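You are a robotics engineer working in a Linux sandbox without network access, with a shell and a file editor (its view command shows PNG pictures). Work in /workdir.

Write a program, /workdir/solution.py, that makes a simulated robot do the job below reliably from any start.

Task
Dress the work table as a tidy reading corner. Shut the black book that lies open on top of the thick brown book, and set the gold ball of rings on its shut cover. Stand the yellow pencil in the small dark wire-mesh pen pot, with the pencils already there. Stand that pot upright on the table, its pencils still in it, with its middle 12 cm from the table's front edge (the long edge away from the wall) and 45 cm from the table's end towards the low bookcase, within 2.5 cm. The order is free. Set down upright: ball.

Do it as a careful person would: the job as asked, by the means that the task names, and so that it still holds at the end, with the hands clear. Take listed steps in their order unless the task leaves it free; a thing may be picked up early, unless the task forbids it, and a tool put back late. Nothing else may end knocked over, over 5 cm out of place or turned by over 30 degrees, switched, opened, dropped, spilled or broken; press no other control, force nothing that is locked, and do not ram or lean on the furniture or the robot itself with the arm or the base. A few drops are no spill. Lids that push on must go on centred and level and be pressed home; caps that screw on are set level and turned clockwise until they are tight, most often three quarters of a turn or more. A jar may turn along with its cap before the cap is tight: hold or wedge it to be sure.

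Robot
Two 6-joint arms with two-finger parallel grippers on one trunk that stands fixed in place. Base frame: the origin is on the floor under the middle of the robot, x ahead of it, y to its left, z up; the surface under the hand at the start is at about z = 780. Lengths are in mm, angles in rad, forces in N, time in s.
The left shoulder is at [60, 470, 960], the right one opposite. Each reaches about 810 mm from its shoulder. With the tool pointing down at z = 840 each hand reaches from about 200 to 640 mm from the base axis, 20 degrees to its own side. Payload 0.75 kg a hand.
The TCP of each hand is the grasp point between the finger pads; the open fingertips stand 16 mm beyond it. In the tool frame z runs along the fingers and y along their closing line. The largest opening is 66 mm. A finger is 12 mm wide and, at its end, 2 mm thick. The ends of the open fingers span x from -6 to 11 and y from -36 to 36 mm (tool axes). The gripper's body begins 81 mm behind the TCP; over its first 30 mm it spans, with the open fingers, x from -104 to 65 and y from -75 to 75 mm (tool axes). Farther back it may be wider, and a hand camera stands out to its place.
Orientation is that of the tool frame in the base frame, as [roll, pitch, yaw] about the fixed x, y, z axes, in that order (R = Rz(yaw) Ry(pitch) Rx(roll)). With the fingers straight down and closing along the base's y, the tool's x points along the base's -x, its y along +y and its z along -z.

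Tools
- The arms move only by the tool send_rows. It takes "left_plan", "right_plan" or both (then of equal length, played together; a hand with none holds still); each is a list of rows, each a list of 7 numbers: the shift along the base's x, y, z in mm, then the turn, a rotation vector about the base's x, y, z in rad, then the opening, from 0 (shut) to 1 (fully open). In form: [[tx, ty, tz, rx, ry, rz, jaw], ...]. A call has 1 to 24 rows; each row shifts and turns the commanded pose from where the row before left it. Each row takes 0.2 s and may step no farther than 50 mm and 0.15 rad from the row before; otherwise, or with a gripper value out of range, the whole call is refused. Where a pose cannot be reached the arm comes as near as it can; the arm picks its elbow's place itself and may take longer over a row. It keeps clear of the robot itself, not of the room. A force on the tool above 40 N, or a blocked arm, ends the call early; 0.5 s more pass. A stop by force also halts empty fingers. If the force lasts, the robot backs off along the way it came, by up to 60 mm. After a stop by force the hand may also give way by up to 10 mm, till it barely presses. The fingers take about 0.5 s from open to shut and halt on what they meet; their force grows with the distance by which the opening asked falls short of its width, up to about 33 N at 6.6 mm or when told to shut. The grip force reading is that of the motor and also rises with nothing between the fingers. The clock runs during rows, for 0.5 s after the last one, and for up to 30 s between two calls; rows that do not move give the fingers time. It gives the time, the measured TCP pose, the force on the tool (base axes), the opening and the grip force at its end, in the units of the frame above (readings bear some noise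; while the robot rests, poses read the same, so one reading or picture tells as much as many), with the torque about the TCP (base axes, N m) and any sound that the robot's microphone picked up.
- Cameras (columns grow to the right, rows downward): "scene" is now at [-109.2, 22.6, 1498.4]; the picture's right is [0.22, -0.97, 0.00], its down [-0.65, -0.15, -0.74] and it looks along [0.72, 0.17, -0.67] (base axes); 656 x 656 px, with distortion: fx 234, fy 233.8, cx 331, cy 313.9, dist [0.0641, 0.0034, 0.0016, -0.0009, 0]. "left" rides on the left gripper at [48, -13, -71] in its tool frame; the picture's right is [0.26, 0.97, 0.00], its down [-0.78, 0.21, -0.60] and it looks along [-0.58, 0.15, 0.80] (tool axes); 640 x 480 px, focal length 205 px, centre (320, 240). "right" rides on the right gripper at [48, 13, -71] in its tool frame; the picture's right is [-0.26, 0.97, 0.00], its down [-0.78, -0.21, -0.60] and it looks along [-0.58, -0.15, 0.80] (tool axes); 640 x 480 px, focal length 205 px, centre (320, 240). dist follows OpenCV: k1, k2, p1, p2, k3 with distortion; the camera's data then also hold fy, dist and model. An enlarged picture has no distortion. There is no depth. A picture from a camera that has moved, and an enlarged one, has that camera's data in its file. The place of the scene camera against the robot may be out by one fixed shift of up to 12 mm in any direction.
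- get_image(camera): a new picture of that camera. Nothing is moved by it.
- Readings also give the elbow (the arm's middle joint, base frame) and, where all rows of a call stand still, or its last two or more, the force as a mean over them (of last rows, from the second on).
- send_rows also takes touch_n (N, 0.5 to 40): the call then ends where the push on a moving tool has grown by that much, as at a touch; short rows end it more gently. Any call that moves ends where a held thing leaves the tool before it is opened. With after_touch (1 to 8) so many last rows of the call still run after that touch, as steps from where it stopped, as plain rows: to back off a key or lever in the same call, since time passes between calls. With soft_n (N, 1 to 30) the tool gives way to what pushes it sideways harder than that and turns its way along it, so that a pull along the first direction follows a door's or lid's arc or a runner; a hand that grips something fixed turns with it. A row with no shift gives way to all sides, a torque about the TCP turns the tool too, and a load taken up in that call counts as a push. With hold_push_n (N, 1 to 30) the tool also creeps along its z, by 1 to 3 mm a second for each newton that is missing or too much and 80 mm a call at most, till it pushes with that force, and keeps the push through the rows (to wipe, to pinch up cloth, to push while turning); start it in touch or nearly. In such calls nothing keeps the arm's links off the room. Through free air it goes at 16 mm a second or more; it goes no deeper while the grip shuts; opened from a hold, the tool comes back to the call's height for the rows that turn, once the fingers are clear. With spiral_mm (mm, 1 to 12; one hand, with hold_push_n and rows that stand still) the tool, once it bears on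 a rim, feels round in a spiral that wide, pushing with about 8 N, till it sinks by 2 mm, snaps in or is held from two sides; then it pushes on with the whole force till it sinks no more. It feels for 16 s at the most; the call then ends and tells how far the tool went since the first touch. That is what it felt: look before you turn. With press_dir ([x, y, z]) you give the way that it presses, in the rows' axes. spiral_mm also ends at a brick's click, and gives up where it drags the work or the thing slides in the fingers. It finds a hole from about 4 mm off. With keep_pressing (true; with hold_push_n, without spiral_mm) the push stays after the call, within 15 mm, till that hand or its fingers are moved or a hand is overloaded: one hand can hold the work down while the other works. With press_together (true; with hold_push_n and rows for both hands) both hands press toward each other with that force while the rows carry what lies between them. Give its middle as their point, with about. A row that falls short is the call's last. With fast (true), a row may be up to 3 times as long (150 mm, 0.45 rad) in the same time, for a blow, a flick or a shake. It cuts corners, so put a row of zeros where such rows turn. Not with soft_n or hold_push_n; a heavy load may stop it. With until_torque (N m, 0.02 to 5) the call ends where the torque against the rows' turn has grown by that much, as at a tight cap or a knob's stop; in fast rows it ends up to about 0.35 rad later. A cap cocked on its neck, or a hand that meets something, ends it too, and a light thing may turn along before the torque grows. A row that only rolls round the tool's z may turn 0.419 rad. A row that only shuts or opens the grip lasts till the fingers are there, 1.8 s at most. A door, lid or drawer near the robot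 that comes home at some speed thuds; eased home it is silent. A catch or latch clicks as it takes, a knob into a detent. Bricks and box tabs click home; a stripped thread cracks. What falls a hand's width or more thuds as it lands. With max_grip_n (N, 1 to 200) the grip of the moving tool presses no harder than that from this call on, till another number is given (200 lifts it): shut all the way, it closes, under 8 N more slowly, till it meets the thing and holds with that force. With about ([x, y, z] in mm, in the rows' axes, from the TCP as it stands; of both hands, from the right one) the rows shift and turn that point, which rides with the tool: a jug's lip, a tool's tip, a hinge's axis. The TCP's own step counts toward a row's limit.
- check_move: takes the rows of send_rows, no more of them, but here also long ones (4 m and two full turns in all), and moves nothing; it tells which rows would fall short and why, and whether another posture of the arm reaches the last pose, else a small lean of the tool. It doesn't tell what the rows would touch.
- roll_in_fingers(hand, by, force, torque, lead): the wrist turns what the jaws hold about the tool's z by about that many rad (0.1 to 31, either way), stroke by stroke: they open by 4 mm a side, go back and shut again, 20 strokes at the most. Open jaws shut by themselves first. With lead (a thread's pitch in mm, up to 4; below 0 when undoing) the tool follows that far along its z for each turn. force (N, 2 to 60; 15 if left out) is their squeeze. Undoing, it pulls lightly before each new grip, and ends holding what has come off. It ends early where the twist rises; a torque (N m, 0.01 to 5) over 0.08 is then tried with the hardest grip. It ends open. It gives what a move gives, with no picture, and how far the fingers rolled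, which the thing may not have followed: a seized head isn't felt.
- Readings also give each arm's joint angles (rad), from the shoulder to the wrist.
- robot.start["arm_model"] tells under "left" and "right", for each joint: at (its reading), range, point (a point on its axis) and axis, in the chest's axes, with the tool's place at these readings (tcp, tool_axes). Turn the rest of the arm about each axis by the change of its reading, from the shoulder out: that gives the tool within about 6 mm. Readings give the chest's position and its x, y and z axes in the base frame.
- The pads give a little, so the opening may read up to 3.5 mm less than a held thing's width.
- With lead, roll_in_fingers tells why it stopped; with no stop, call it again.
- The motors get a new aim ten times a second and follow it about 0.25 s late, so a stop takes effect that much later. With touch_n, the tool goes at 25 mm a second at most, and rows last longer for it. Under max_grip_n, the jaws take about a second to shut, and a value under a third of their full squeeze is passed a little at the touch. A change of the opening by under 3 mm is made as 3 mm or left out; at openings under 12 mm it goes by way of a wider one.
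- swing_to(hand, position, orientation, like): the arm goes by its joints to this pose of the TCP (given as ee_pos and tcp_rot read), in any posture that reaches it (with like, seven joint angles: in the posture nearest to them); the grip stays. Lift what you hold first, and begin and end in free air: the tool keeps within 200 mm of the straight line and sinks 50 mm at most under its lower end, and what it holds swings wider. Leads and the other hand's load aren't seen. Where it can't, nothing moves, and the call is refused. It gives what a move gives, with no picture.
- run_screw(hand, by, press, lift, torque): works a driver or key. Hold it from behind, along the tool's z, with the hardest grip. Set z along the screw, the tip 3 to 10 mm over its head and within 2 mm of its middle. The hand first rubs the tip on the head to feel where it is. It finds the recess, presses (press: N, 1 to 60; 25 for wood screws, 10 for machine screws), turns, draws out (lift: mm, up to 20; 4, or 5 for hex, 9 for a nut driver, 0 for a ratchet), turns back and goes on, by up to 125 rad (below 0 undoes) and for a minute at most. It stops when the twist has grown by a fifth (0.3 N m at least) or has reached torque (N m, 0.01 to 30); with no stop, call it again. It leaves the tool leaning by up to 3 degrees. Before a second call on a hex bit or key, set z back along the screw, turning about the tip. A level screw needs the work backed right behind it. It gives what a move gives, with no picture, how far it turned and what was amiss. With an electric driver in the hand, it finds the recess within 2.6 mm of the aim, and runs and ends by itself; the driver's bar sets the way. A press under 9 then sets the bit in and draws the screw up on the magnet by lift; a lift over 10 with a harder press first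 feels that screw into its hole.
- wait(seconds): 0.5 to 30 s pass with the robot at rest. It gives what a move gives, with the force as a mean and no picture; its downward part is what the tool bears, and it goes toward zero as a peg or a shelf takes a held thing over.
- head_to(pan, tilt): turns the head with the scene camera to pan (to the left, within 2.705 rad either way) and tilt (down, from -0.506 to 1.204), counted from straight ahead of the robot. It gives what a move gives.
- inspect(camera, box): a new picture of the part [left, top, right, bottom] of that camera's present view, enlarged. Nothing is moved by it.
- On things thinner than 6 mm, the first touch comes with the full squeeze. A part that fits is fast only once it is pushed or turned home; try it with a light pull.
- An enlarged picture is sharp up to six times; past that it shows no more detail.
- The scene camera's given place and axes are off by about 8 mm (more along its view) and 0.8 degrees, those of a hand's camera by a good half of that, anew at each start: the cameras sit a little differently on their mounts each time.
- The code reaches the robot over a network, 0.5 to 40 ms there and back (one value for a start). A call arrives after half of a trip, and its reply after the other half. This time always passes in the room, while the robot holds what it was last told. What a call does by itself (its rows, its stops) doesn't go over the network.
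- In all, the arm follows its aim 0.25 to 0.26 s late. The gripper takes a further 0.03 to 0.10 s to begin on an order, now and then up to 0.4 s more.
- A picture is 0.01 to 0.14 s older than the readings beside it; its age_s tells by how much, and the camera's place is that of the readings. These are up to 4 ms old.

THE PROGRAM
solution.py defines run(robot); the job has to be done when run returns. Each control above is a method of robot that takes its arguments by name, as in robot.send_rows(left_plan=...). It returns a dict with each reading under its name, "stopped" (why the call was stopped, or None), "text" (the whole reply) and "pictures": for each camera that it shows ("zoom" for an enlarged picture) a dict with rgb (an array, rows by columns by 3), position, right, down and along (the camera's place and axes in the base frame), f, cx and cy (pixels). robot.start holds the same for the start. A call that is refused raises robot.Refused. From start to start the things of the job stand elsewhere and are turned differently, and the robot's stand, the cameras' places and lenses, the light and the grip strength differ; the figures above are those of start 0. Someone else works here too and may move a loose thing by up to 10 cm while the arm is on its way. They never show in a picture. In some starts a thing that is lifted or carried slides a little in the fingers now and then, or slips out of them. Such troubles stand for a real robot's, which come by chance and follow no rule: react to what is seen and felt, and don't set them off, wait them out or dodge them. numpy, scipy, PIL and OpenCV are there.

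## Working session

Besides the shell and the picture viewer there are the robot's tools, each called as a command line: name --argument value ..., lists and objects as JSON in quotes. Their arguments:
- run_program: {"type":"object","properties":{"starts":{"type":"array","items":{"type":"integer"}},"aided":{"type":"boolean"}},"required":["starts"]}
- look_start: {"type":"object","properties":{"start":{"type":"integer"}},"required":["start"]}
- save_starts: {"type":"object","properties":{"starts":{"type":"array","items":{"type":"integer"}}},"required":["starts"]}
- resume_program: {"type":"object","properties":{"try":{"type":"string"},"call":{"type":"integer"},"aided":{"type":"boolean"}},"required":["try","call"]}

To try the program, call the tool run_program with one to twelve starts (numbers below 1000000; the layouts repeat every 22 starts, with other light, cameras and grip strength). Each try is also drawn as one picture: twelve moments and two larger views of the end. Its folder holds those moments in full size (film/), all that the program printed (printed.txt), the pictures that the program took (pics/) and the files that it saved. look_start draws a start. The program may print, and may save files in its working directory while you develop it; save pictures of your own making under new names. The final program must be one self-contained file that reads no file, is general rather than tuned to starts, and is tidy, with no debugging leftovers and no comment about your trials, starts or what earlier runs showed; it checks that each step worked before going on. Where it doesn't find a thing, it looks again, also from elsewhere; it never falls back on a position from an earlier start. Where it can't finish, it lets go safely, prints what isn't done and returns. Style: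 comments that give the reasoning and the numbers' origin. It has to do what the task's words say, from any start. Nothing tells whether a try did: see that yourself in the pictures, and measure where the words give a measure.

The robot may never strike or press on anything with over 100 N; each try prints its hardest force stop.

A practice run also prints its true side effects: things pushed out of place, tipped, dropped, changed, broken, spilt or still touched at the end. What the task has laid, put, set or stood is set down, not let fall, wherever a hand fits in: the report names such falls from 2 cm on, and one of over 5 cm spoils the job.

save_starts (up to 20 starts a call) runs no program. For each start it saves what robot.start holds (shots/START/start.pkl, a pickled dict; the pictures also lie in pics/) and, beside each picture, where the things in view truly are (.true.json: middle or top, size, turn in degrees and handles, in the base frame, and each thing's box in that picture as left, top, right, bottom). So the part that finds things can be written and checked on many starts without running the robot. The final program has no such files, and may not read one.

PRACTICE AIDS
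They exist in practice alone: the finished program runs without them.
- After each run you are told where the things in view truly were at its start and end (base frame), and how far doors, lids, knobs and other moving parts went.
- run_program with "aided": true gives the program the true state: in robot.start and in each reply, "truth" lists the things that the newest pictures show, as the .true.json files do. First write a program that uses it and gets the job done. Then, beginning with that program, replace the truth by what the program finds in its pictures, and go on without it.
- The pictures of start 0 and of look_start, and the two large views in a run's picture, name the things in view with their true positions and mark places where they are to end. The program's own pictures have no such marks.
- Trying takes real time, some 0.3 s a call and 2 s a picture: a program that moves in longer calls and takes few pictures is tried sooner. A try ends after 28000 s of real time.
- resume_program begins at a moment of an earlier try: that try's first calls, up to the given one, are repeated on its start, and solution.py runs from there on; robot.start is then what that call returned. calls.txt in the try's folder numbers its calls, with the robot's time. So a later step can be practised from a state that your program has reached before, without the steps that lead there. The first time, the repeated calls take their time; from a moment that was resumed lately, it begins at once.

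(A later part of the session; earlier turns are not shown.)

View /workdir/pics/a.png

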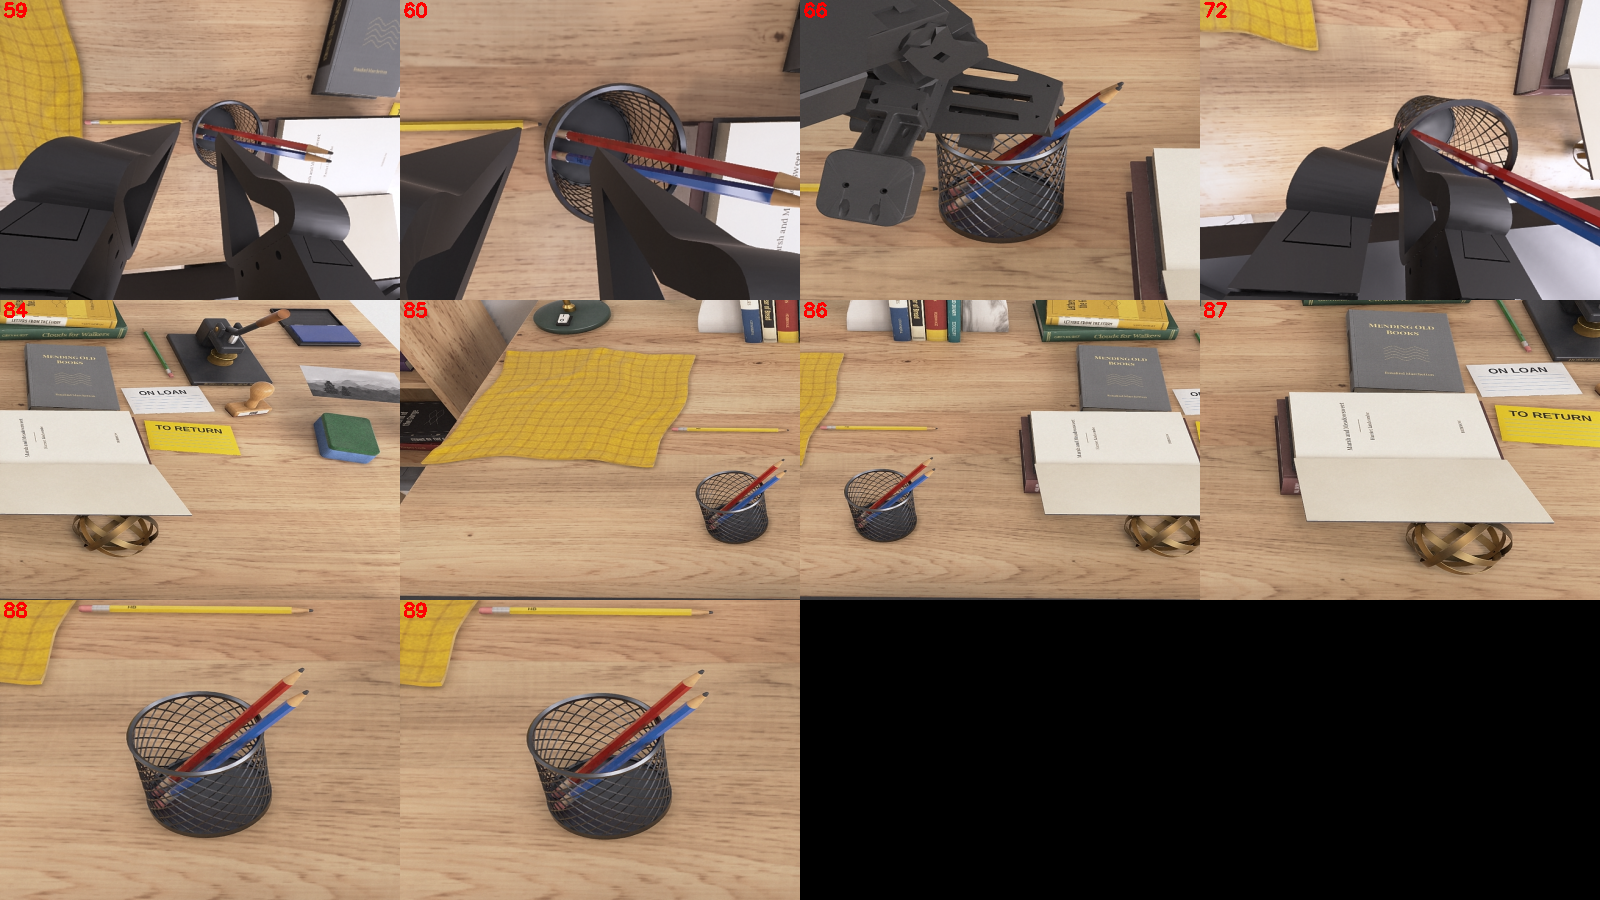

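```bash
cd /workdir && ls && wc -l src/*.py && cat mk && ls runs | tail -20
```

```text
dev
dev.txt
mk
pics
runs
shots
solution.py
src
start0
  244 src/10_geometry.py
  184 src/20_table.py
  353 src/30_arm.py
  381 src/40_things.py
  218 src/45_ball.py
  250 src/50_plans.py
  385 src/60_job.py
 2015 total
#!/bin/sh
cd /workdir; if [ -n "$1" ]; then cat src/*.py dev/log.py dev/$1.py > solution.py; else cat src/*.py > solution.py; fi; python dev/check.py
015_start31
015_start38
016_start27
017_start27
018_start27
019_start27
020_start27
021_start23
021_start26
021_start28
021_start29
021_start49
022_start32
022_start33
022_start35
022_start37
022_start39
022_start40
022_start42
022_start43
```

```bash
cd /workdir && cat src/10_geometry.py src/20_table.py
```

```text
from contextlib import suppress

import cv2
import numpy as np
from scipy.optimize import least_squares
from scipy.spatial import cKDTree
from scipy.spatial.transform import Rotation

# Lengths are in mm and angles in rad unless a name or comment says degrees.
TABLE_Z = 780.0
UP = np.array([0.0, 0.0, 1.0])
TOOL_DOWN = np.diag([-1.0, 1.0, -1.0])  # fingers down, closing along y


class Failed(Exception):
    """A step did not work; the text says how."""


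# ---------------------------------------------------------------- geometry

def turn(vector):
    return Rotation.from_rotvec(np.reshape(vector, (-1, 3))).as_matrix().reshape(*np.shape(vector), 3)


def turn_vector(matrix):
    return Rotation.from_matrix(matrix.reshape(-1, 3, 3)).as_rotvec().reshape(matrix.shape[:-1])


def yaw(angle):
    return turn(np.multiply.outer(angle, UP))


def norm(v):
    return np.linalg.norm(v, axis=-1)


def unit(v):
    v = np.asarray(v, float)
    return v / np.maximum(norm(v), 1e-9)[..., None]


def heading(angle):
    return np.stack([np.cos(angle), np.sin(angle), 0 * angle], -1)


def azimuth(v):
    return np.arctan2(v[..., 1], v[..., 0])


def tool_frame(along, closing):
    """Tool axes with the fingers along `along`, closing as nearly along `closing` as can be."""
    z = unit(along)
    x = unit(np.cross(closing, z))
    return np.stack(np.broadcast_arrays(x, np.cross(z, x), z), -1)


def shortest_turn(a, b):
    """The rotation that takes one unit vector to another."""
    return turn(unit(np.cross(a, b)) * np.arccos(np.clip(a @ b, -1, 1)))


def spun(matrices, vectors):
    return (matrices @ vectors[..., None])[..., 0]


def frames_round(lines):
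    """For each unit vector, three axes (as rows) of which it is the third."""
    first = unit(np.cross(lines, [0.3, 0.5, 0.81]))
    return np.stack([first, np.cross(lines, first), lines], -2)


def between(a, b, share):
    """The pose (place, axes) that lies `share` of the way from pose a to pose b."""
    return a[0] + share * (b[0] - a[0]), turn(share * turn_vector(b[1] @ a[1].T)) @ a[1]


def apart(a, b):
    """The distance between two poses; a rad counts as 250 mm."""
    return max(norm(b[0] - a[0]), 250 * norm(turn_vector(b[1] @ a[1].T)))


def lattice(*axes):
    return np.stack(np.meshgrid(*axes, indexing="ij"), -1).reshape(-1, len(axes))


def box_distance(points, origin, axes, low, high):
    """The distance from a box that spans `low` to `high` along the axes (rows); negative inside."""
    local = (points - origin) @ np.transpose(axes)
    beyond = np.maximum(np.subtract(low, local), local - high)
    return norm(np.maximum(beyond, 0)) + np.minimum(beyond.max(-1), 0)


def line_distance(points, a, b):
    share = np.clip((points - a) @ (b - a) / ((b - a) @ (b - a)), 0, 1)
    return norm(points - a - share[..., None] * (b - a))


# ---------------------------------------------------------------- pictures

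class View:
    """A picture without distortion, and the pose of the camera that took it."""

    def __init__(self, picture):
        self.rgb = picture["rgb"]
        self.place = np.array(picture["position"], float)
        axes = np.column_stack([picture["right"], picture["down"], picture["along"]])
        self.axes = Rotation.from_matrix(axes).as_matrix()
        self.f = picture["f"]
        self.centre = np.array([picture["cx"], picture["cy"]])
        self.free = np.ones(self.rgb.shape[:2], np.float32)
        self.wood = None  # the tones that the table has to this camera

    def hide(self, corners):
        """Marks what a convex body with these corners covers as not in sight."""
        cv2.fillConvexPoly(self.free, cv2.convexHull(self.project(corners).astype(np.int32)), 0)

    def project(self, points):
        local = (points - self.place) @ self.axes
        return local[..., :2] / np.maximum(local[..., 2:], 1.0) * self.f + self.centre

    def rays(self, pixels):
        flat = (pixels - self.centre) / self.f
        return np.concatenate([flat, np.ones_like(flat[..., :1])], -1) @ self.axes.T

    def on_plane(self, pixels, height=TABLE_Z):
        rays = self.rays(pixels)
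        return self.place + rays * (height - self.place[2]) / rays[..., 2:]

    def shows(self, pixels):
        return sample(self.free, pixels) > 0.99

    def across(self, points, directions):
        """Pixels of points on lines, and the unit normals of those lines in the picture."""
        pixels = self.project(points)
        along = unit(self.project(points + 0.1 * directions) - pixels)
        return pixels, np.stack([-along[..., 1], along[..., 0]], -1)


def sample(image, pixels):
    """Values of a float image at sub-pixel places of any array shape; zero outside."""
    flat = pixels.reshape(-1, 2).astype(np.float32)
    count = len(flat)
    # remap wants a two-dimensional list of places with sides under 32768.
    flat = np.concatenate([flat, np.zeros((1024 - count % 1024, 2), np.float32)])
    values = cv2.remap(image, flat.reshape(-1, 1024, 2), None, cv2.INTER_LINEAR)
    return values.reshape(-1, *image.shape[2:])[:count].reshape(pixels.shape[:-1] + image.shape[2:])


def blur(image, sigma):
    return cv2.GaussianBlur(image.astype(np.float32), (0, 0), sigma)


def disc(radius):
    return cv2.getStructuringElement(cv2.MORPH_ELLIPSE, (2 * radius + 1, 2 * radius + 1))


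def tones(rgb, sigma=1.0):
    """Log red/green, log green/blue and log green: a colour cast or the exposure only shifts them."""
    logs = np.log(blur(rgb, sigma) + 4)
    return np.stack([logs[..., 0] - logs[..., 1], logs[..., 1] - logs[..., 2], logs[..., 1]], -1)


def edge_field(rgb, sigma):
    """Colour edges as vectors of doubled angle, so that it doesn't matter which side is darker."""
    logs = blur(np.log(rgb.astype(np.float32) + 8), sigma)
    gx, gy = cv2.Sobel(logs, -1, 1, 0) / 8, cv2.Sobel(logs, -1, 0, 1) / 8
    xx, xy, yy = (gx * gx).sum(-1), (gx * gy).sum(-1), (gy * gy).sum(-1)
    return np.stack([xx - yy, 2 * xy], -1) / np.sqrt(xx + yy + 1e-4)[..., None]


def edge_strength(field, pixels, normals):
    """How strong an edge with these normals is at these pixels; negative for one that crosses."""
    value = sample(field, pixels)
    nx, ny = normals[..., 0], normals[..., 1]
    return value[..., 0] * (nx * nx - ny * ny) + value[..., 1] * 2 * nx * ny


def snap(strength, pixels, normals, reach):
    """Slides each pixel along its normal to the best `strength` within reach, near ones preferred."""
    steps = np.linspace(-reach, reach, 33)
    values = strength(pixels[:, None] + steps[:, None] * normals[:, None], normals[:, None])
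    best = (values * (1 - 0.3 * (steps / reach) ** 2)).argmax(1)
    return pixels + steps[best, None] * normals, values[np.arange(len(best)), best]


def rise(image):
    """A strength for snap(): how much the image grows along the normal."""
    return lambda pixels, normals: sample(image, pixels + normals) - sample(image, pixels - normals)


def outline_points(segments, count):
    """Points spread over the middle of each (from, to) segment, and the segments' directions."""
    segments = np.asarray(segments, float)
    spans = segments[:, 1] - segments[:, 0]
    shares = np.linspace(0.1, 0.9, count)[:, None]
    points = segments[:, None, 0] + shares * spans[:, None]
    return points.reshape(-1, 3), np.repeat(unit(spans), count, axis=0)


def ring(radius, count):
    """Points on a level circle round the origin, and its directions there."""
    angles = np.linspace(0, 2 * np.pi, count, endpoint=False)
    out = np.column_stack([np.cos(angles), np.sin(angles), 0 * angles])
    return radius * out, np.cross(UP, out)


def climb(score, x, steps, halvings=4):
    """Pattern search for the highest score; `score` takes a list of parameter sets."""
    moves = lattice(*[(0, -1, 1)] * len(x)) * np.asarray(steps, float)
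    for _ in range(halvings + 1):
        for _ in range(8):
            values = score(x + moves)
            x = x + moves[values.argmax()]
            if values.argmax() == 0:
                break
        moves = moves / 2
    return x, values.max()


def fit_edges(views, model, x, spread, reaches):
    """Fits a model's edges to those in the views. model(x, view) gives points on its edges, their
    directions and which are in sight; spread is how far x may be off, and the reaches (mm) how
    far edges are sought in each round. Gives x and the share of the points that found an edge."""
    fields = [edge_field(view.rgb, 1.2) for view in views]
    first, spread = np.array(x, float), np.asarray(spread, float)
    for reach in reaches:
        found, wanted = [], 0
        for view, field in zip(views, fields):
            points, directions, clear = model(x, view)
            pixels, normals = view.across(points, directions)
            scale = view.f / np.median((points - view.place) @ view.axes[:, 2])
            edges, strength = snap(lambda p, n: edge_strength(field, p, n), pixels, normals, reach * scale)
            clear = clear & view.shows(pixels)
            found.append((edges, normals / scale, clear & (strength > 0.012)))
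            wanted += clear.sum()

        def misfit(u):
            parts = [((view.project(model(first + u * spread, view, sight=False)[0]) - edges) * normals).sum(1)[good]
                     for view, (edges, normals, good) in zip(views, found)]
            return np.concatenate([np.concatenate(parts) / (0.2 * reach), u])

        fit = least_squares(misfit, (x - first) / spread, loss="cauchy", max_nfev=12)
        x = first + fit.x * spread
    return x, np.sum(abs(fit.fun[:-len(x)]) < 2) / max(wanted, 1)


# ---------------------------------------------------------------- the table as a map

# The arms read their pose several degrees wrong, so the table's wood grain is the reference:
# the head camera maps it, and each picture of a hand camera is matched against that map.
# A map has one pixel per mm, rows along x and columns along y, over all that the arms reach.
MAP_CORNER = np.array([140.0, -800.0])
MAP_SHAPE = (760, 1550)
MAP_XY = lattice(np.arange(MAP_SHAPE[0]), np.arange(MAP_SHAPE[1])).reshape(*MAP_SHAPE, 2) + MAP_CORNER
MAP_XY = MAP_XY.astype(np.float32)
MAP_PIVOT = np.array([450.0, -50.0, TABLE_Z])  # stays put when the map is corrected


def map_points(cells, height=TABLE_Z):
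    cells = np.asarray(cells, float)
    return np.concatenate([cells + MAP_CORNER, np.full_like(cells[..., :1], height)], -1)


def map_pixels(points):
    return (np.asarray(points)[..., :2] - MAP_CORNER)[..., ::-1]


def flatten(view, height=TABLE_Z, coarsest=3.5):
    """A picture as a map of the level plane at `height`, and where it has detail (mm a pixel)."""
    offset = map_points([0, 0], height) - view.place
    to_camera = view.axes.T @ np.column_stack([[0, 1, 0], [1, 0, 0], offset])
    lens = np.array([[view.f, 0, view.centre[0]], [0, view.f, view.centre[1]], [0, 0, 1]])

    def warp(image):
        return cv2.warpPerspective(image, lens @ to_camera, MAP_SHAPE[::-1],
                                   flags=cv2.INTER_LINEAR | cv2.WARP_INVERSE_MAP)

    depth = (MAP_XY - MAP_CORNER.astype(np.float32)) @ to_camera[2, 1::-1] + to_camera[2, 2]
    # One pixel covers depth^3 / (f^2 * height of the camera) square mm of the plane.
    deepest = ((coarsest * view.f) ** 2 * max(view.place[2] - height, 1.0)) ** (1 / 3)
    seen = warp(np.full(view.rgb.shape[:2], 255, np.uint8)) == 255
    return warp(view.rgb), seen & (depth > 20) & (depth < deepest)


def mosaic(views, height=TABLE_Z):
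    rgb, seen = np.zeros(MAP_SHAPE + (3,), np.uint8), np.zeros(MAP_SHAPE, bool)
    for view in views:
        part, inside = flatten(view, height)
        rgb[inside] = part[inside]
        seen |= inside
    return rgb, seen


def wood_tone(view):
    """The tones of bare wood to a camera, from a picture taken high over the table: the commonest
    warm colour of its front part. From near by, the book's cream cover would outnumber the wood."""
    pixels = view.project(lattice(np.arange(280, 620, 10), np.arange(-700, 500, 10), [TABLE_Z]))
    tone = sample(tones(view.rgb, 1.5), pixels[view.shows(pixels)])
    warm = (tone[:, 0] + tone[:, 1] > 0.15) & (tone[:, 1] < 0.45) & (tone[:, 2] > 4.3)
    if warm.sum() < 100:
        raise Failed("the table is not in view")
    return np.median(tone[warm], axis=0)


def like_wood(tone, wood):
    """The grain, glints and soft shadows stay within these shifts of tone; the things don't."""
    return np.all((tone - wood > [-0.11, -0.075, -0.7]) & (tone - wood < [0.11, 0.15, 0.6]), axis=-1)


def off_wood(view, sigma=1.0):
    """The tones of a picture less those of the wood in it, which takes out light and colour cast."""
    tone = tones(view.rgb, sigma)
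    bare = like_wood(tone, view.wood)
    return tone - (np.median(tone[bare], axis=0) if bare.mean() > 0.05 else view.wood)


def grain(views):
    """A map of the wood's fine pattern at even contrast, zero elsewhere, and where the wood is."""
    rgb, seen = mosaic(views)
    wood = seen & like_wood(tones(rgb, 1.5), views[0].wood)
    wood = cv2.morphologyEx(wood.astype(np.uint8), cv2.MORPH_CLOSE, disc(2))
    wood = cv2.erode(wood, disc(2)).astype(np.float32)

    def smooth(image, sigma):
        return blur(image * wood, sigma) / (blur(wood, sigma) + 1e-4)

    light = np.log(rgb.astype(np.float32).mean(-1) + 4)
    fine = smooth(light, 1.1) - smooth(light, 4)
    return np.clip(fine / np.sqrt(smooth(fine * fine, 8) + 1e-5), -2.5, 2.5) * wood, wood


def peak_offset(left, middle, right):
    return 0.5 * (left - right) / min(left - 2 * middle + right, -1e-9)


class GrainMap:
    PATCH = 22  # half the side of a patch: enough streaks to be unique

    def __init__(self, views):
        self.grain, self.wood = grain(views)

    def match(self, view, reach):
        """Pixels of a hand camera's view and the table points they show, sought within reach."""
        pattern, wood = grain([view])
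        half = self.PATCH
        side = (2 * half + 1,) * 2
        usable = cv2.blur(wood, side) > 0.7
        usable &= cv2.blur(self.wood, side) > (0.1 if reach > 20 else 0.6)
        # Some 400 patches spread evenly over what is usable.
        step = int(max(9, np.sqrt(usable.sum() / 400)))
        cells = np.argwhere(usable[half:-half:step, half:-half:step]) * step + half
        pairs = []
        for i, j in cells:
            patch = pattern[i - half:i + half + 1, j - half:j + half + 1]
            top, left = max(i - half - reach, 0), max(j - half - reach, 0)
            window = self.grain[top:i + half + reach + 1, left:j + half + reach + 1]
            score = cv2.matchTemplate(window, patch, cv2.TM_CCORR) / ((patch ** 2).sum() + 1e-6)
            a, b = np.unravel_index(score.argmax(), score.shape)
            # True matches score 0.6 and more once the pose is nearly right; chance gives 0.3.
            if score[a, b] > (0.25 if reach > 5 else 0.4) and 0 < a < len(score) - 1 and 0 < b < score.shape[1] - 1:
                pairs.append([i, j, top + half + a + peak_offset(*score[a - 1:a + 2, b]),
                              left + half + b + peak_offset(*score[a, b - 1:b + 2])])
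        if len(pairs) < 16:
            raise Failed("too little wood grain in view")
        pairs = np.array(pairs)
        _, agree = cv2.findHomography(pairs[:, :2], pairs[:, 2:], cv2.RANSAC,
                                      3.0 if reach > 20 else 1.5, maxIters=5000)
        if agree is None or agree.sum() < 16:
            raise Failed("the wood grain in view doesn't match the map")
        pairs = pairs[agree.ravel() > 0]
        return view.project(map_points(pairs[:, :2])), map_points(pairs[:, 2:])


class Head:
    """The head camera. It keeps one pose, so that one correction of that pose holds throughout."""

    def __init__(self, robot):
        self.robot = robot
        robot.head_to(pan=0.0, tilt=0.87)  # towards the middle of the table, 500 ahead
        robot.wait(seconds=0.5)
        self.whole = robot.get_image(camera="scene")["pictures"]["scene"]
        self.told = View(self.whole)
        self.place, self.axes, self.wood = self.told.place, self.told.axes, wood_tone(self.told)

    def posed(self, view):
        view.place, view.axes, view.wood = self.place, self.axes, self.wood
        return view

    def zoom(self, point, radius):
        """An enlarged picture of all within `radius` of a point."""
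        local = (np.asarray(point, float) - self.place) @ self.axes
        flat = local[:2] / local[2]
        k1, k2 = self.whole["dist"][:2]
        middle = flat * (1 + k1 * (flat @ flat) + k2 * (flat @ flat) ** 2) * self.told.f + self.told.centre
        half = self.told.f * radius / local[2]
        middle = np.clip(middle, half, np.array(self.told.rgb.shape[1::-1]) - half)
        box = [int(v) for v in (*(middle - half), *(middle + half))]
        return self.posed(View(self.robot.inspect(camera="scene", box=box)["pictures"]["zoom"]))

    def sweep(self):
        """Three pictures that cover the table at about 1 mm a pixel."""
        return [self.zoom([470, y, TABLE_Z], 290) for y in (-420, 320, -50)]

    def level(self, sightings):
        """Corrects the camera's tilt: only at the right tilt is the map a true likeness of the
        table, which the hand cameras' (view, pixels, map points) fit without strain."""

        def tilted(x):
            lean = turn([x[0] / 500, x[1] / 500, 0])
            return lean, MAP_PIVOT + lean @ (self.place - MAP_PIVOT)

        def misfit(x):
            lean, place = tilted(x)
            parts = [x[:2] / 10]  # the stated error of about 1 degree
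            for (view, pixels, points), move in zip(sightings, x[2:].reshape(-1, 6)):
                ends = []
                for origin, rays in ((place, (points - self.place) @ lean.T),
                                     (view.place + move[:3], view.rays(pixels) @ turn(move[3:] / 200).T)):
                    ends.append(origin[:2] + rays[:, :2] * (TABLE_Z - origin[2]) / rays[:, 2:])
                parts.append((ends[0] - ends[1]).ravel() / 0.5)
            return np.concatenate(parts)

        lean, self.place = tilted(least_squares(misfit, np.zeros(2 + 6 * len(sightings)), loss="soft_l1").x)
        self.axes = lean @ self.axes

    def rescale(self, factor):
        """Corrects the camera's distance from the table, which sets the map's scale."""
        self.place = MAP_PIVOT + factor * (self.place - MAP_PIVOT)
```

```bash
cd /workdir && cat src/30_arm.py
```

```text
# ---------------------------------------------------------------- the arms

# All hand poses below are those of the "tip": the point midway between the fingers' ends, with
# the tool's axes. The ends span x from -6 to 11 and stand 16 beyond the TCP.
TIP = np.array([2.5, 0.0, 16.0])
WIDEST = 66.0
# One finger's outline as its camera sees it, from the back over the end to the pad's far edge:
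# (x, distance behind the pad, z), triangulated from pictures at several openings.
FINGER_OUTLINE = np.array([[[9.35, 8.9, -20], [5, 1.4, 0]], [[5, 0, 0], [-5, 0, 0]], [[-5, 0, 0], [-9, 0, -28]]])
REAL_JOINTS = [0, 1, 3, 4, 5, 6]  # the third of the seven that are listed never moves
LEVER = np.array([1, 1, 1, 200, 200, 200.0])  # weighs turns against shifts by the hand's length


class Chain:
    """The kinematics of one arm, for single postures or arrays of them."""

    def __init__(self, start, side):
        model = start["arm_model"][side]
        chest = np.array(start["chest position"])
        self.zero = np.array(model["at"])[REAL_JOINTS]
        self.range = np.array(model["range"])[REAL_JOINTS]
        self.points = np.array(model["point"])[REAL_JOINTS] + chest
        self.lines = unit(np.array(model["axis"])[REAL_JOINTS])
        self.axes = Rotation.from_matrix(np.array(model["tool_axes"]).T).as_matrix()
        self.tip = np.array(model["tcp"]) + chest + self.axes @ TIP
        self.shoulder = self.points[1]

    def forward(self, q):
        """The tip's place and axes, and the Jacobian."""
        spin, shift = np.broadcast_to(np.eye(3), q.shape[:-1] + (3, 3)), np.zeros(q.shape[:-1] + (3,))
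        lines, points = [], []
        for joint, (line, point) in enumerate(zip(self.lines, self.points)):
            lines.append(spin @ line)
            points.append(spin @ point + shift)
            spin = spin @ turn((q[..., joint, None] - self.zero[joint]) * line)
            shift = points[-1] - spin @ point
        place = spin @ self.tip + shift
        lines, points = np.stack(lines, -2), np.stack(points, -2)
        jacobian = np.concatenate([np.cross(lines, place[..., None, :] - points), lines], -1)
        return place, spin @ self.axes, np.swapaxes(jacobian, -1, -2)

    def inverse(self, place, axes, q):
        """The posture next to q that gives this pose, and how far it stays off."""
        q = np.array(np.broadcast_to(q, place.shape[:-1] + (6,)))
        for _ in range(40):
            at, frame, jacobian = self.forward(q)
            error = np.concatenate([place - at, turn_vector(axes @ np.swapaxes(frame, -1, -2))], -1) * LEVER
            if abs(error).max() < 0.02:
                break
            weighted = np.swapaxes(jacobian, -1, -2) * LEVER
            damped = weighted @ np.swapaxes(weighted, -1, -2) + 25 * np.eye(6)
            step = np.linalg.solve(damped, weighted @ error[..., None])[..., 0]
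            q += step / np.maximum(1, abs(step).max(-1, keepdims=True) / 0.4)
        return q, norm(error)

    def posture(self, place, axes):
        """The elbow-up posture with the wrist bent down that gives this pose, and how far it stays off."""
        pan = self.lines[0, 2]
        out = place - 200 * axes[..., 2] - self.shoulder
        bearing = np.arctan2(out[..., 1], out[..., 0])
        roll = np.arctan2(-axes[..., 1, 0], -axes[..., 0, 0]) - bearing
        roll = (roll + np.pi) % (2 * np.pi) - np.pi
        one = np.ones_like(bearing)
        guess = np.stack([pan * bearing, 0 * one, 1.4 * one, 0 * one, 1.3 * one, -pan * roll], -1)
        q, miss = self.inverse(place, axes, guess)
        q[..., 5] = (q[..., 5] + np.pi) % (2 * np.pi) - np.pi
        return q, miss

    def slack(self, q, miss):
        """How far a posture is from any joint's end, a stretched elbow or a straight wrist."""
        ends = np.minimum(q - self.range[:, 0], self.range[:, 1] - q).min(-1)
        return np.where(miss < 0.5, np.minimum(ends, np.minimum(q[..., 2] - 0.45, q[..., 4] - 0.15)), -1.0)


class Arm:
    """Moves one hand to true poses. What the readings get wrong is modelled as an offset of each
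    joint and a shift of the whole arm, which every sighting of the table brings up to date."""

    def __init__(self, robot, side):
        self.robot, self.side = robot, side
        self.chain = Chain(robot.start, side)
        self.forget()
        self.opening = WIDEST
        self.read(robot.start)
        self.play, self.lead = np.zeros(6), np.zeros(6)
        self.q_sighted = self.q
        self.approaches = []  # the poses from which it has gone for a thing
        self.trail = []  # the postures that it has passed since it last took hold of a thing
        camera = View(robot.start["pictures"][side])
        self.told_mount = (camera.place - self.told[0]) @ self.told[1], self.told[1].T @ camera.axes
        self.mount, self.wood = self.told_mount, None

    def forget(self):
        """Takes the readings as they come: some degrees and about a centimetre out."""
        self.error, self.doubt = np.zeros(9), np.diag([0.04] * 6 + [12.0] * 3) ** 2

    def read(self, reply):
        axes = Rotation.from_euler("xyz", reply[self.side + "_tcp_rot"]).as_matrix()
        self.told = np.array(reply[self.side + "_ee_pos"]) + axes @ TIP, axes
        # The pose is given with more digits than the joint angles.
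        self.q = self.chain.inverse(*self.told, np.array(reply[self.side + "_joint angles"])[REAL_JOINTS])[0]
        self.width = reply[self.side + "_gripper_width"]
        self.force = np.array(reply[self.side + "_force"])

    def true_pose(self, q, error):
        place, axes, _ = self.chain.forward(q + error[:6])
        return place + error[6:], axes

    @property
    def pose(self):
        return self.true_pose(self.q, self.error)

    def posture(self, place, axes):
        """Joint readings for true poses, and their slack (negative if out of reach)."""
        q, miss = self.chain.posture(place - self.error[6:], axes)
        q = q - self.error[:6]
        return q, self.chain.slack(q, miss)

    def posture_near(self, pose, q):
        q, miss = self.chain.inverse(pose[0] - self.error[6:], pose[1], q + self.error[:6])
        q = q - self.error[:6]
        if miss > 1 or np.any(q < self.chain.range[:, 0]) or np.any(q > self.chain.range[:, 1]):
            raise Failed(f"the {self.side} arm can't reach {pose[0].round()}")
        return q

    # ---- moving

    def send(self, aims):
        """Plays a row from each aim, a pose as the arm itself reckons it, to the next."""
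        rows = [[*map(float, (b[0] - b[1] @ TIP) - (a[0] - a[1] @ TIP)), *map(float, turn_vector(b[1] @ a[1].T)),
                 float(self.opening / WIDEST)] for a, b in zip(aims, aims[1:])]
        for first in range(0, len(rows), 24):
            reply = self.robot.send_rows(**{self.side + "_plan": rows[first:first + 24]})
            self.read(reply)
            if reply["stopped"]:
                self.lead = np.zeros(6)
                raise Failed(f"the {self.side} arm was stopped: {reply['stopped']}")

    def drive(self, postures, pace):
        """Goes through postures, `pace` mm and 1/250 of that in rad to a row at most. Friction
        keeps each joint behind its aim, so a joint that turns back has its aim sent across first."""
        last, aims = self.q, [self.chain.forward(self.q + self.lead)[:2]]
        for q in postures:
            self.lead = np.clip(self.lead + self.play * (q - last) / 0.003, -self.play / 2, self.play / 2)
            start, aim, last = aims[-1], self.chain.forward(q + self.lead)[:2], q
            count = int(apart(start, aim) / pace) + 1
            aims += [between(start, aim, (k + 1) / count) for k in range(count)]
        self.send(aims)
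        self.trail += list(postures)

    def follow(self, poses, pace=20.0):
        """Goes straight from one true pose to the next."""
        postures, last = [self.q], self.pose
        for pose in poses:
            count = int(apart(last, pose) / (0.9 * pace)) + 1
            for k in range(count):
                postures.append(self.posture_near(between(last, pose, (k + 1) / count), postures[-1]))
            last = pose
        self.drive(postures[1:], pace)

    def swing(self, pose, pace=30.0):
        """Goes by the joints to a true pose; both ends are high above the things."""
        q, slack = self.posture(*pose)
        if slack < 0:
            raise Failed(f"the {self.side} arm can't reach {pose[0].round()}")
        postures = np.linspace(self.q, q, int(abs(q - self.q).max() / 0.1) + 2)
        places, axes, _ = self.chain.forward(postures)
        # A path by the joints sags in the middle; keep it at least as high as its lower end.
        places[:, 2] = np.maximum(places[:, 2], places[[0, -1], 2].min())
        self.drive(self.chain.inverse(places, axes, postures)[0][1:], pace)

    def settle(self, pose, within=1.5, tries=8):
        """Corrects till the tip is within so many mm, and the hand as many degrees, of a pose."""
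        weights = np.array([1, 1, 1, 57, 57, 57.0])
        owed = np.zeros(3)
        for _ in range(tries):
            place, axes, jacobian = self.chain.forward(self.q + self.error[:6])
            missing = np.concatenate([pose[0] - place - self.error[6:], turn_vector(pose[1] @ axes.T)]) * weights
            if max(norm(missing[:3]), norm(missing[3:])) < within:
                return True
            if norm(owed) > 15:
                break  # more than friction is in the way
            jacobian = jacobian * weights[:, None]
            cost = np.full(6, 10.0)
            for _ in range(2):
                step = np.linalg.solve(jacobian.T @ jacobian + np.diag(cost ** 2), jacobian.T @ missing)
                # Small amounts are left to the joints that needn't turn back for them.
                cost = np.where((step * self.lead < 0) & (abs(step) < self.play / 4), 6000 * self.play, cost)
            before, turning = self.q, step * self.lead < 0
            self.drive([before + step], 12.0)
            short = before + step - self.q
            owed += jacobian[:3] @ short
            # A joint that stuck has not crossed its play yet; one that ran on has less than thought.
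            stuck = (short * step > 0.7 * step * step) & (abs(step) > 0.0015)
            self.lead -= stuck * np.sign(step) * self.play / 8
            self.play = np.maximum(self.play + turning * np.minimum(short * np.sign(step) + 0.001, 0), 0.002)
            self.lead = np.clip(self.lead, -self.play / 2, self.play / 2)
        return False

    def touch_down(self, pose):
        """Goes down to a pose at which it expects to meet something, and on till it stalls."""
        owed = np.zeros(6)
        for _ in range(5):
            before = self.pose[0][2]
            target = np.append(pose[0][:2], min(pose[0][2] - 1, before - 2.5)), pose[1]
            self.follow([target], 3.0)
            owed += self.posture_near(target, self.q) - self.q
            # Higher up, a stall is more likely a joint's friction.
            stalled = before - self.pose[0][2] < 1 and before < pose[0][2] + 2.5
            # The arm gives 0.8 N a millimetre, so an aim 22 beyond it is well past any friction.
            if stalled or norm(self.chain.forward(self.q + owed)[0] - self.told[0]) > 22:
                break
        # The joints are springs. With each aim back in the middle of its play, friction holds
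        # the hand still when the fingers open or shut.
        self.send([self.chain.forward(q)[:2] for q in (self.q + self.lead + owed, self.q)])
        self.lead = np.zeros(6)

    def grip(self):
        """Shuts the fingers. Empty, they read 0; the thinnest thing, the pot's wall, reads 2 or more."""
        self.open_to(0.0)
        self.trail = [self.q]
        if not self.holds:
            raise Failed("the fingers shut on nothing")

    @property
    def holds(self):
        return self.opening == 0 and self.width > 1

    def take_back(self):
        """Carries what it holds back the way it came, and sets it down where it took it."""
        start = self.true_pose(self.trail[0], self.error)
        aloft = [q for q in self.trail[::-1] if self.true_pose(q, self.error)[0][2] > start[0][2] + 6]
        self.drive(aloft or [self.q], 12.0)
        self.touch_down(start)

    def rest(self, rows=2):
        self.send([self.told] * (rows + 1))

    def open_to(self, opening):
        self.opening = opening
        self.rest(3)

    def feel_play(self):
        """Rocks all joints to and fro, in free air, to measure their play."""
        rock = np.array([1, -1, 1, 1, 1, 1]) * 0.07
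        self.play, self.lead = np.zeros(6), np.zeros(6)
        self.drive([self.q + rock], 20.0)
        before = self.q
        self.drive([self.q - rock], 20.0)
        # It varies with the load, and too little does less harm than too much.
        self.play = 0.7 * np.clip(abs(rock) - abs(self.q - before), 0.003, 0.05)
        self.lead = -np.sign(rock) * self.play / 2

    # ---- seeing

    def posture_of(self, view):
        """The joint readings at which a picture was taken, from the camera pose that came with it."""
        axes = view.axes @ self.told_mount[1].T
        return self.chain.inverse(view.place - axes @ self.told_mount[0], axes, self.q)[0]

    def put_camera(self, view, q, error):
        place, axes = self.true_pose(q, error)
        view.place, view.axes, view.wood = place + axes @ self.mount[0], axes @ self.mount[1], self.wood
        return view

    def enlarged(self, middle, half):
        """The part of the camera's view within `half` pixels up and down from a pixel."""
        half = np.array([half * 4 / 3, half])
        middle = np.clip(middle, half, [640, 480] - half)
        box = [int(v) for v in (*(middle - half), *(middle + half))]
        return View(self.robot.inspect(camera=self.side, box=box)["pictures"]["zoom"])

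    def zoom(self, point, radius):
        """An enlarged picture, with its true pose, of all within `radius` of a point."""
        whole = self.put_camera(View(self.robot.start["pictures"][self.side]), self.q, self.error)
        depth = max((point - whole.place) @ whole.axes[:, 2], 30.0)
        view = self.enlarged(whole.project(point), min(whole.f * radius / depth, 240))
        return self.put_camera(view, self.posture_of(view), self.error)

    def sight(self, table):
        """Finds the hand's true pose from the grain. Gives the view, and the matches in it."""
        self.rest()
        view = View(self.robot.get_image(camera=self.side)["pictures"][self.side])
        q = self.posture_of(view)
        if self.wood is None:
            self.wood = wood_tone(view)
        # Play in the joints changes the error by some tenths of a degree after any move, and
        # their sag by about a degree for each rad travelled.
        drift = 0.006 + 0.015 * abs(q - self.q_sighted).max()
        doubt = self.doubt + np.diag([drift] * 6 + [0.5] * 3) ** 2
        spread = np.linalg.cholesky(doubt)
        # The patches tolerate about 4 degrees of twist; the first sighting may be off by 10.
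        for twist in (0.0, 0.08, -0.08, 0.16, -0.16):
            self.put_camera(view, q, self.error)
            view.axes = yaw(twist) @ view.axes
            try:
                for reach in (55, 10, 4):
                    pixels, points = table.match(view, reach)

                    def misfit(x):
                        self.put_camera(view, q, self.error + spread @ x)
                        return np.concatenate([(view.on_plane(pixels) - points)[:, :2].ravel() / 0.7, x])

                    fit = least_squares(misfit, np.zeros(9), loss="soft_l1")
                    residue = misfit(fit.x)[:-9]
            except Failed:
                continue
            if np.median(abs(residue)) < 1.5 and norm(fit.x) < 20:
                self.error = self.error + spread @ fit.x
                self.doubt = spread @ np.linalg.inv(fit.jac.T @ fit.jac + 0.1 * np.eye(9)) @ spread.T
                self.q_sighted = q
                return view, pixels, points
        raise Failed(f"the {self.side} hand can't find itself over the table")

    def find_fingers(self):
        """Measures where the camera sits relative to the fingers, from their outlines at two
        openings: the mount is out by up to 10 mm, more than the fine grips allow."""
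        shots = []
        for opening in (36.0, WIDEST):
            self.open_to(opening)
            view = self.enlarged([320, 220], 90)
            view.place, view.axes = self.told_mount
            sides = np.repeat([-1, 1], 30)[:, None]
            points, directions = outline_points(np.concatenate(
                [FINGER_OUTLINE * [1, s, 1] + [0, s * self.width / 2, 0] for s in (-1, 1)]), 10)
            outward = view.across(points, directions)[1] * sides
            # The fingers are darker than all but few things behind them.
            shots.append((view, points, outward, np.minimum(view.rgb.max(-1), 140)))
        shifts = lattice(*[np.arange(-18, 18.1, 1.0)] * 3)
        score = sum(rise(blur(light, 3))(view.project(points - shifts[:, None]), 4 * outward).mean(1)
                    for view, points, outward, light in shots)
        x = np.concatenate([shifts[score.argmax()], np.zeros(3)])

        def pixels_of(x, view, points):
            view.place, view.axes = self.told_mount[0] + x[:3], turn(x[3:]) @ self.told_mount[1]
            return view.project(points)

        for reach in (8, 3):
            edges = [snap(rise(blur(light, 0.8)), pixels_of(x, view, points), outward, reach)
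                     for view, points, outward, light in shots]

            def misfit(x):
                parts = [((pixels_of(x, view, points) - found) * outward).sum(1)[strength > 8]
                         for (view, points, outward, _), (found, strength) in zip(shots, edges)]
                return np.concatenate(parts + [x[3:] / 0.003])  # its turn is within half a degree

            fit = least_squares(misfit, x, loss="soft_l1", x_scale=[1, 1, 1, 0.01, 0.01, 0.01])
            x = fit.x
        if np.sum(abs(fit.fun[:-3]) < 2) < 75:
            raise Failed(f"the {self.side} hand's fingers can't be made out")
        self.mount = self.told_mount[0] + x[:3], turn(x[3:]) @ self.told_mount[1]
```

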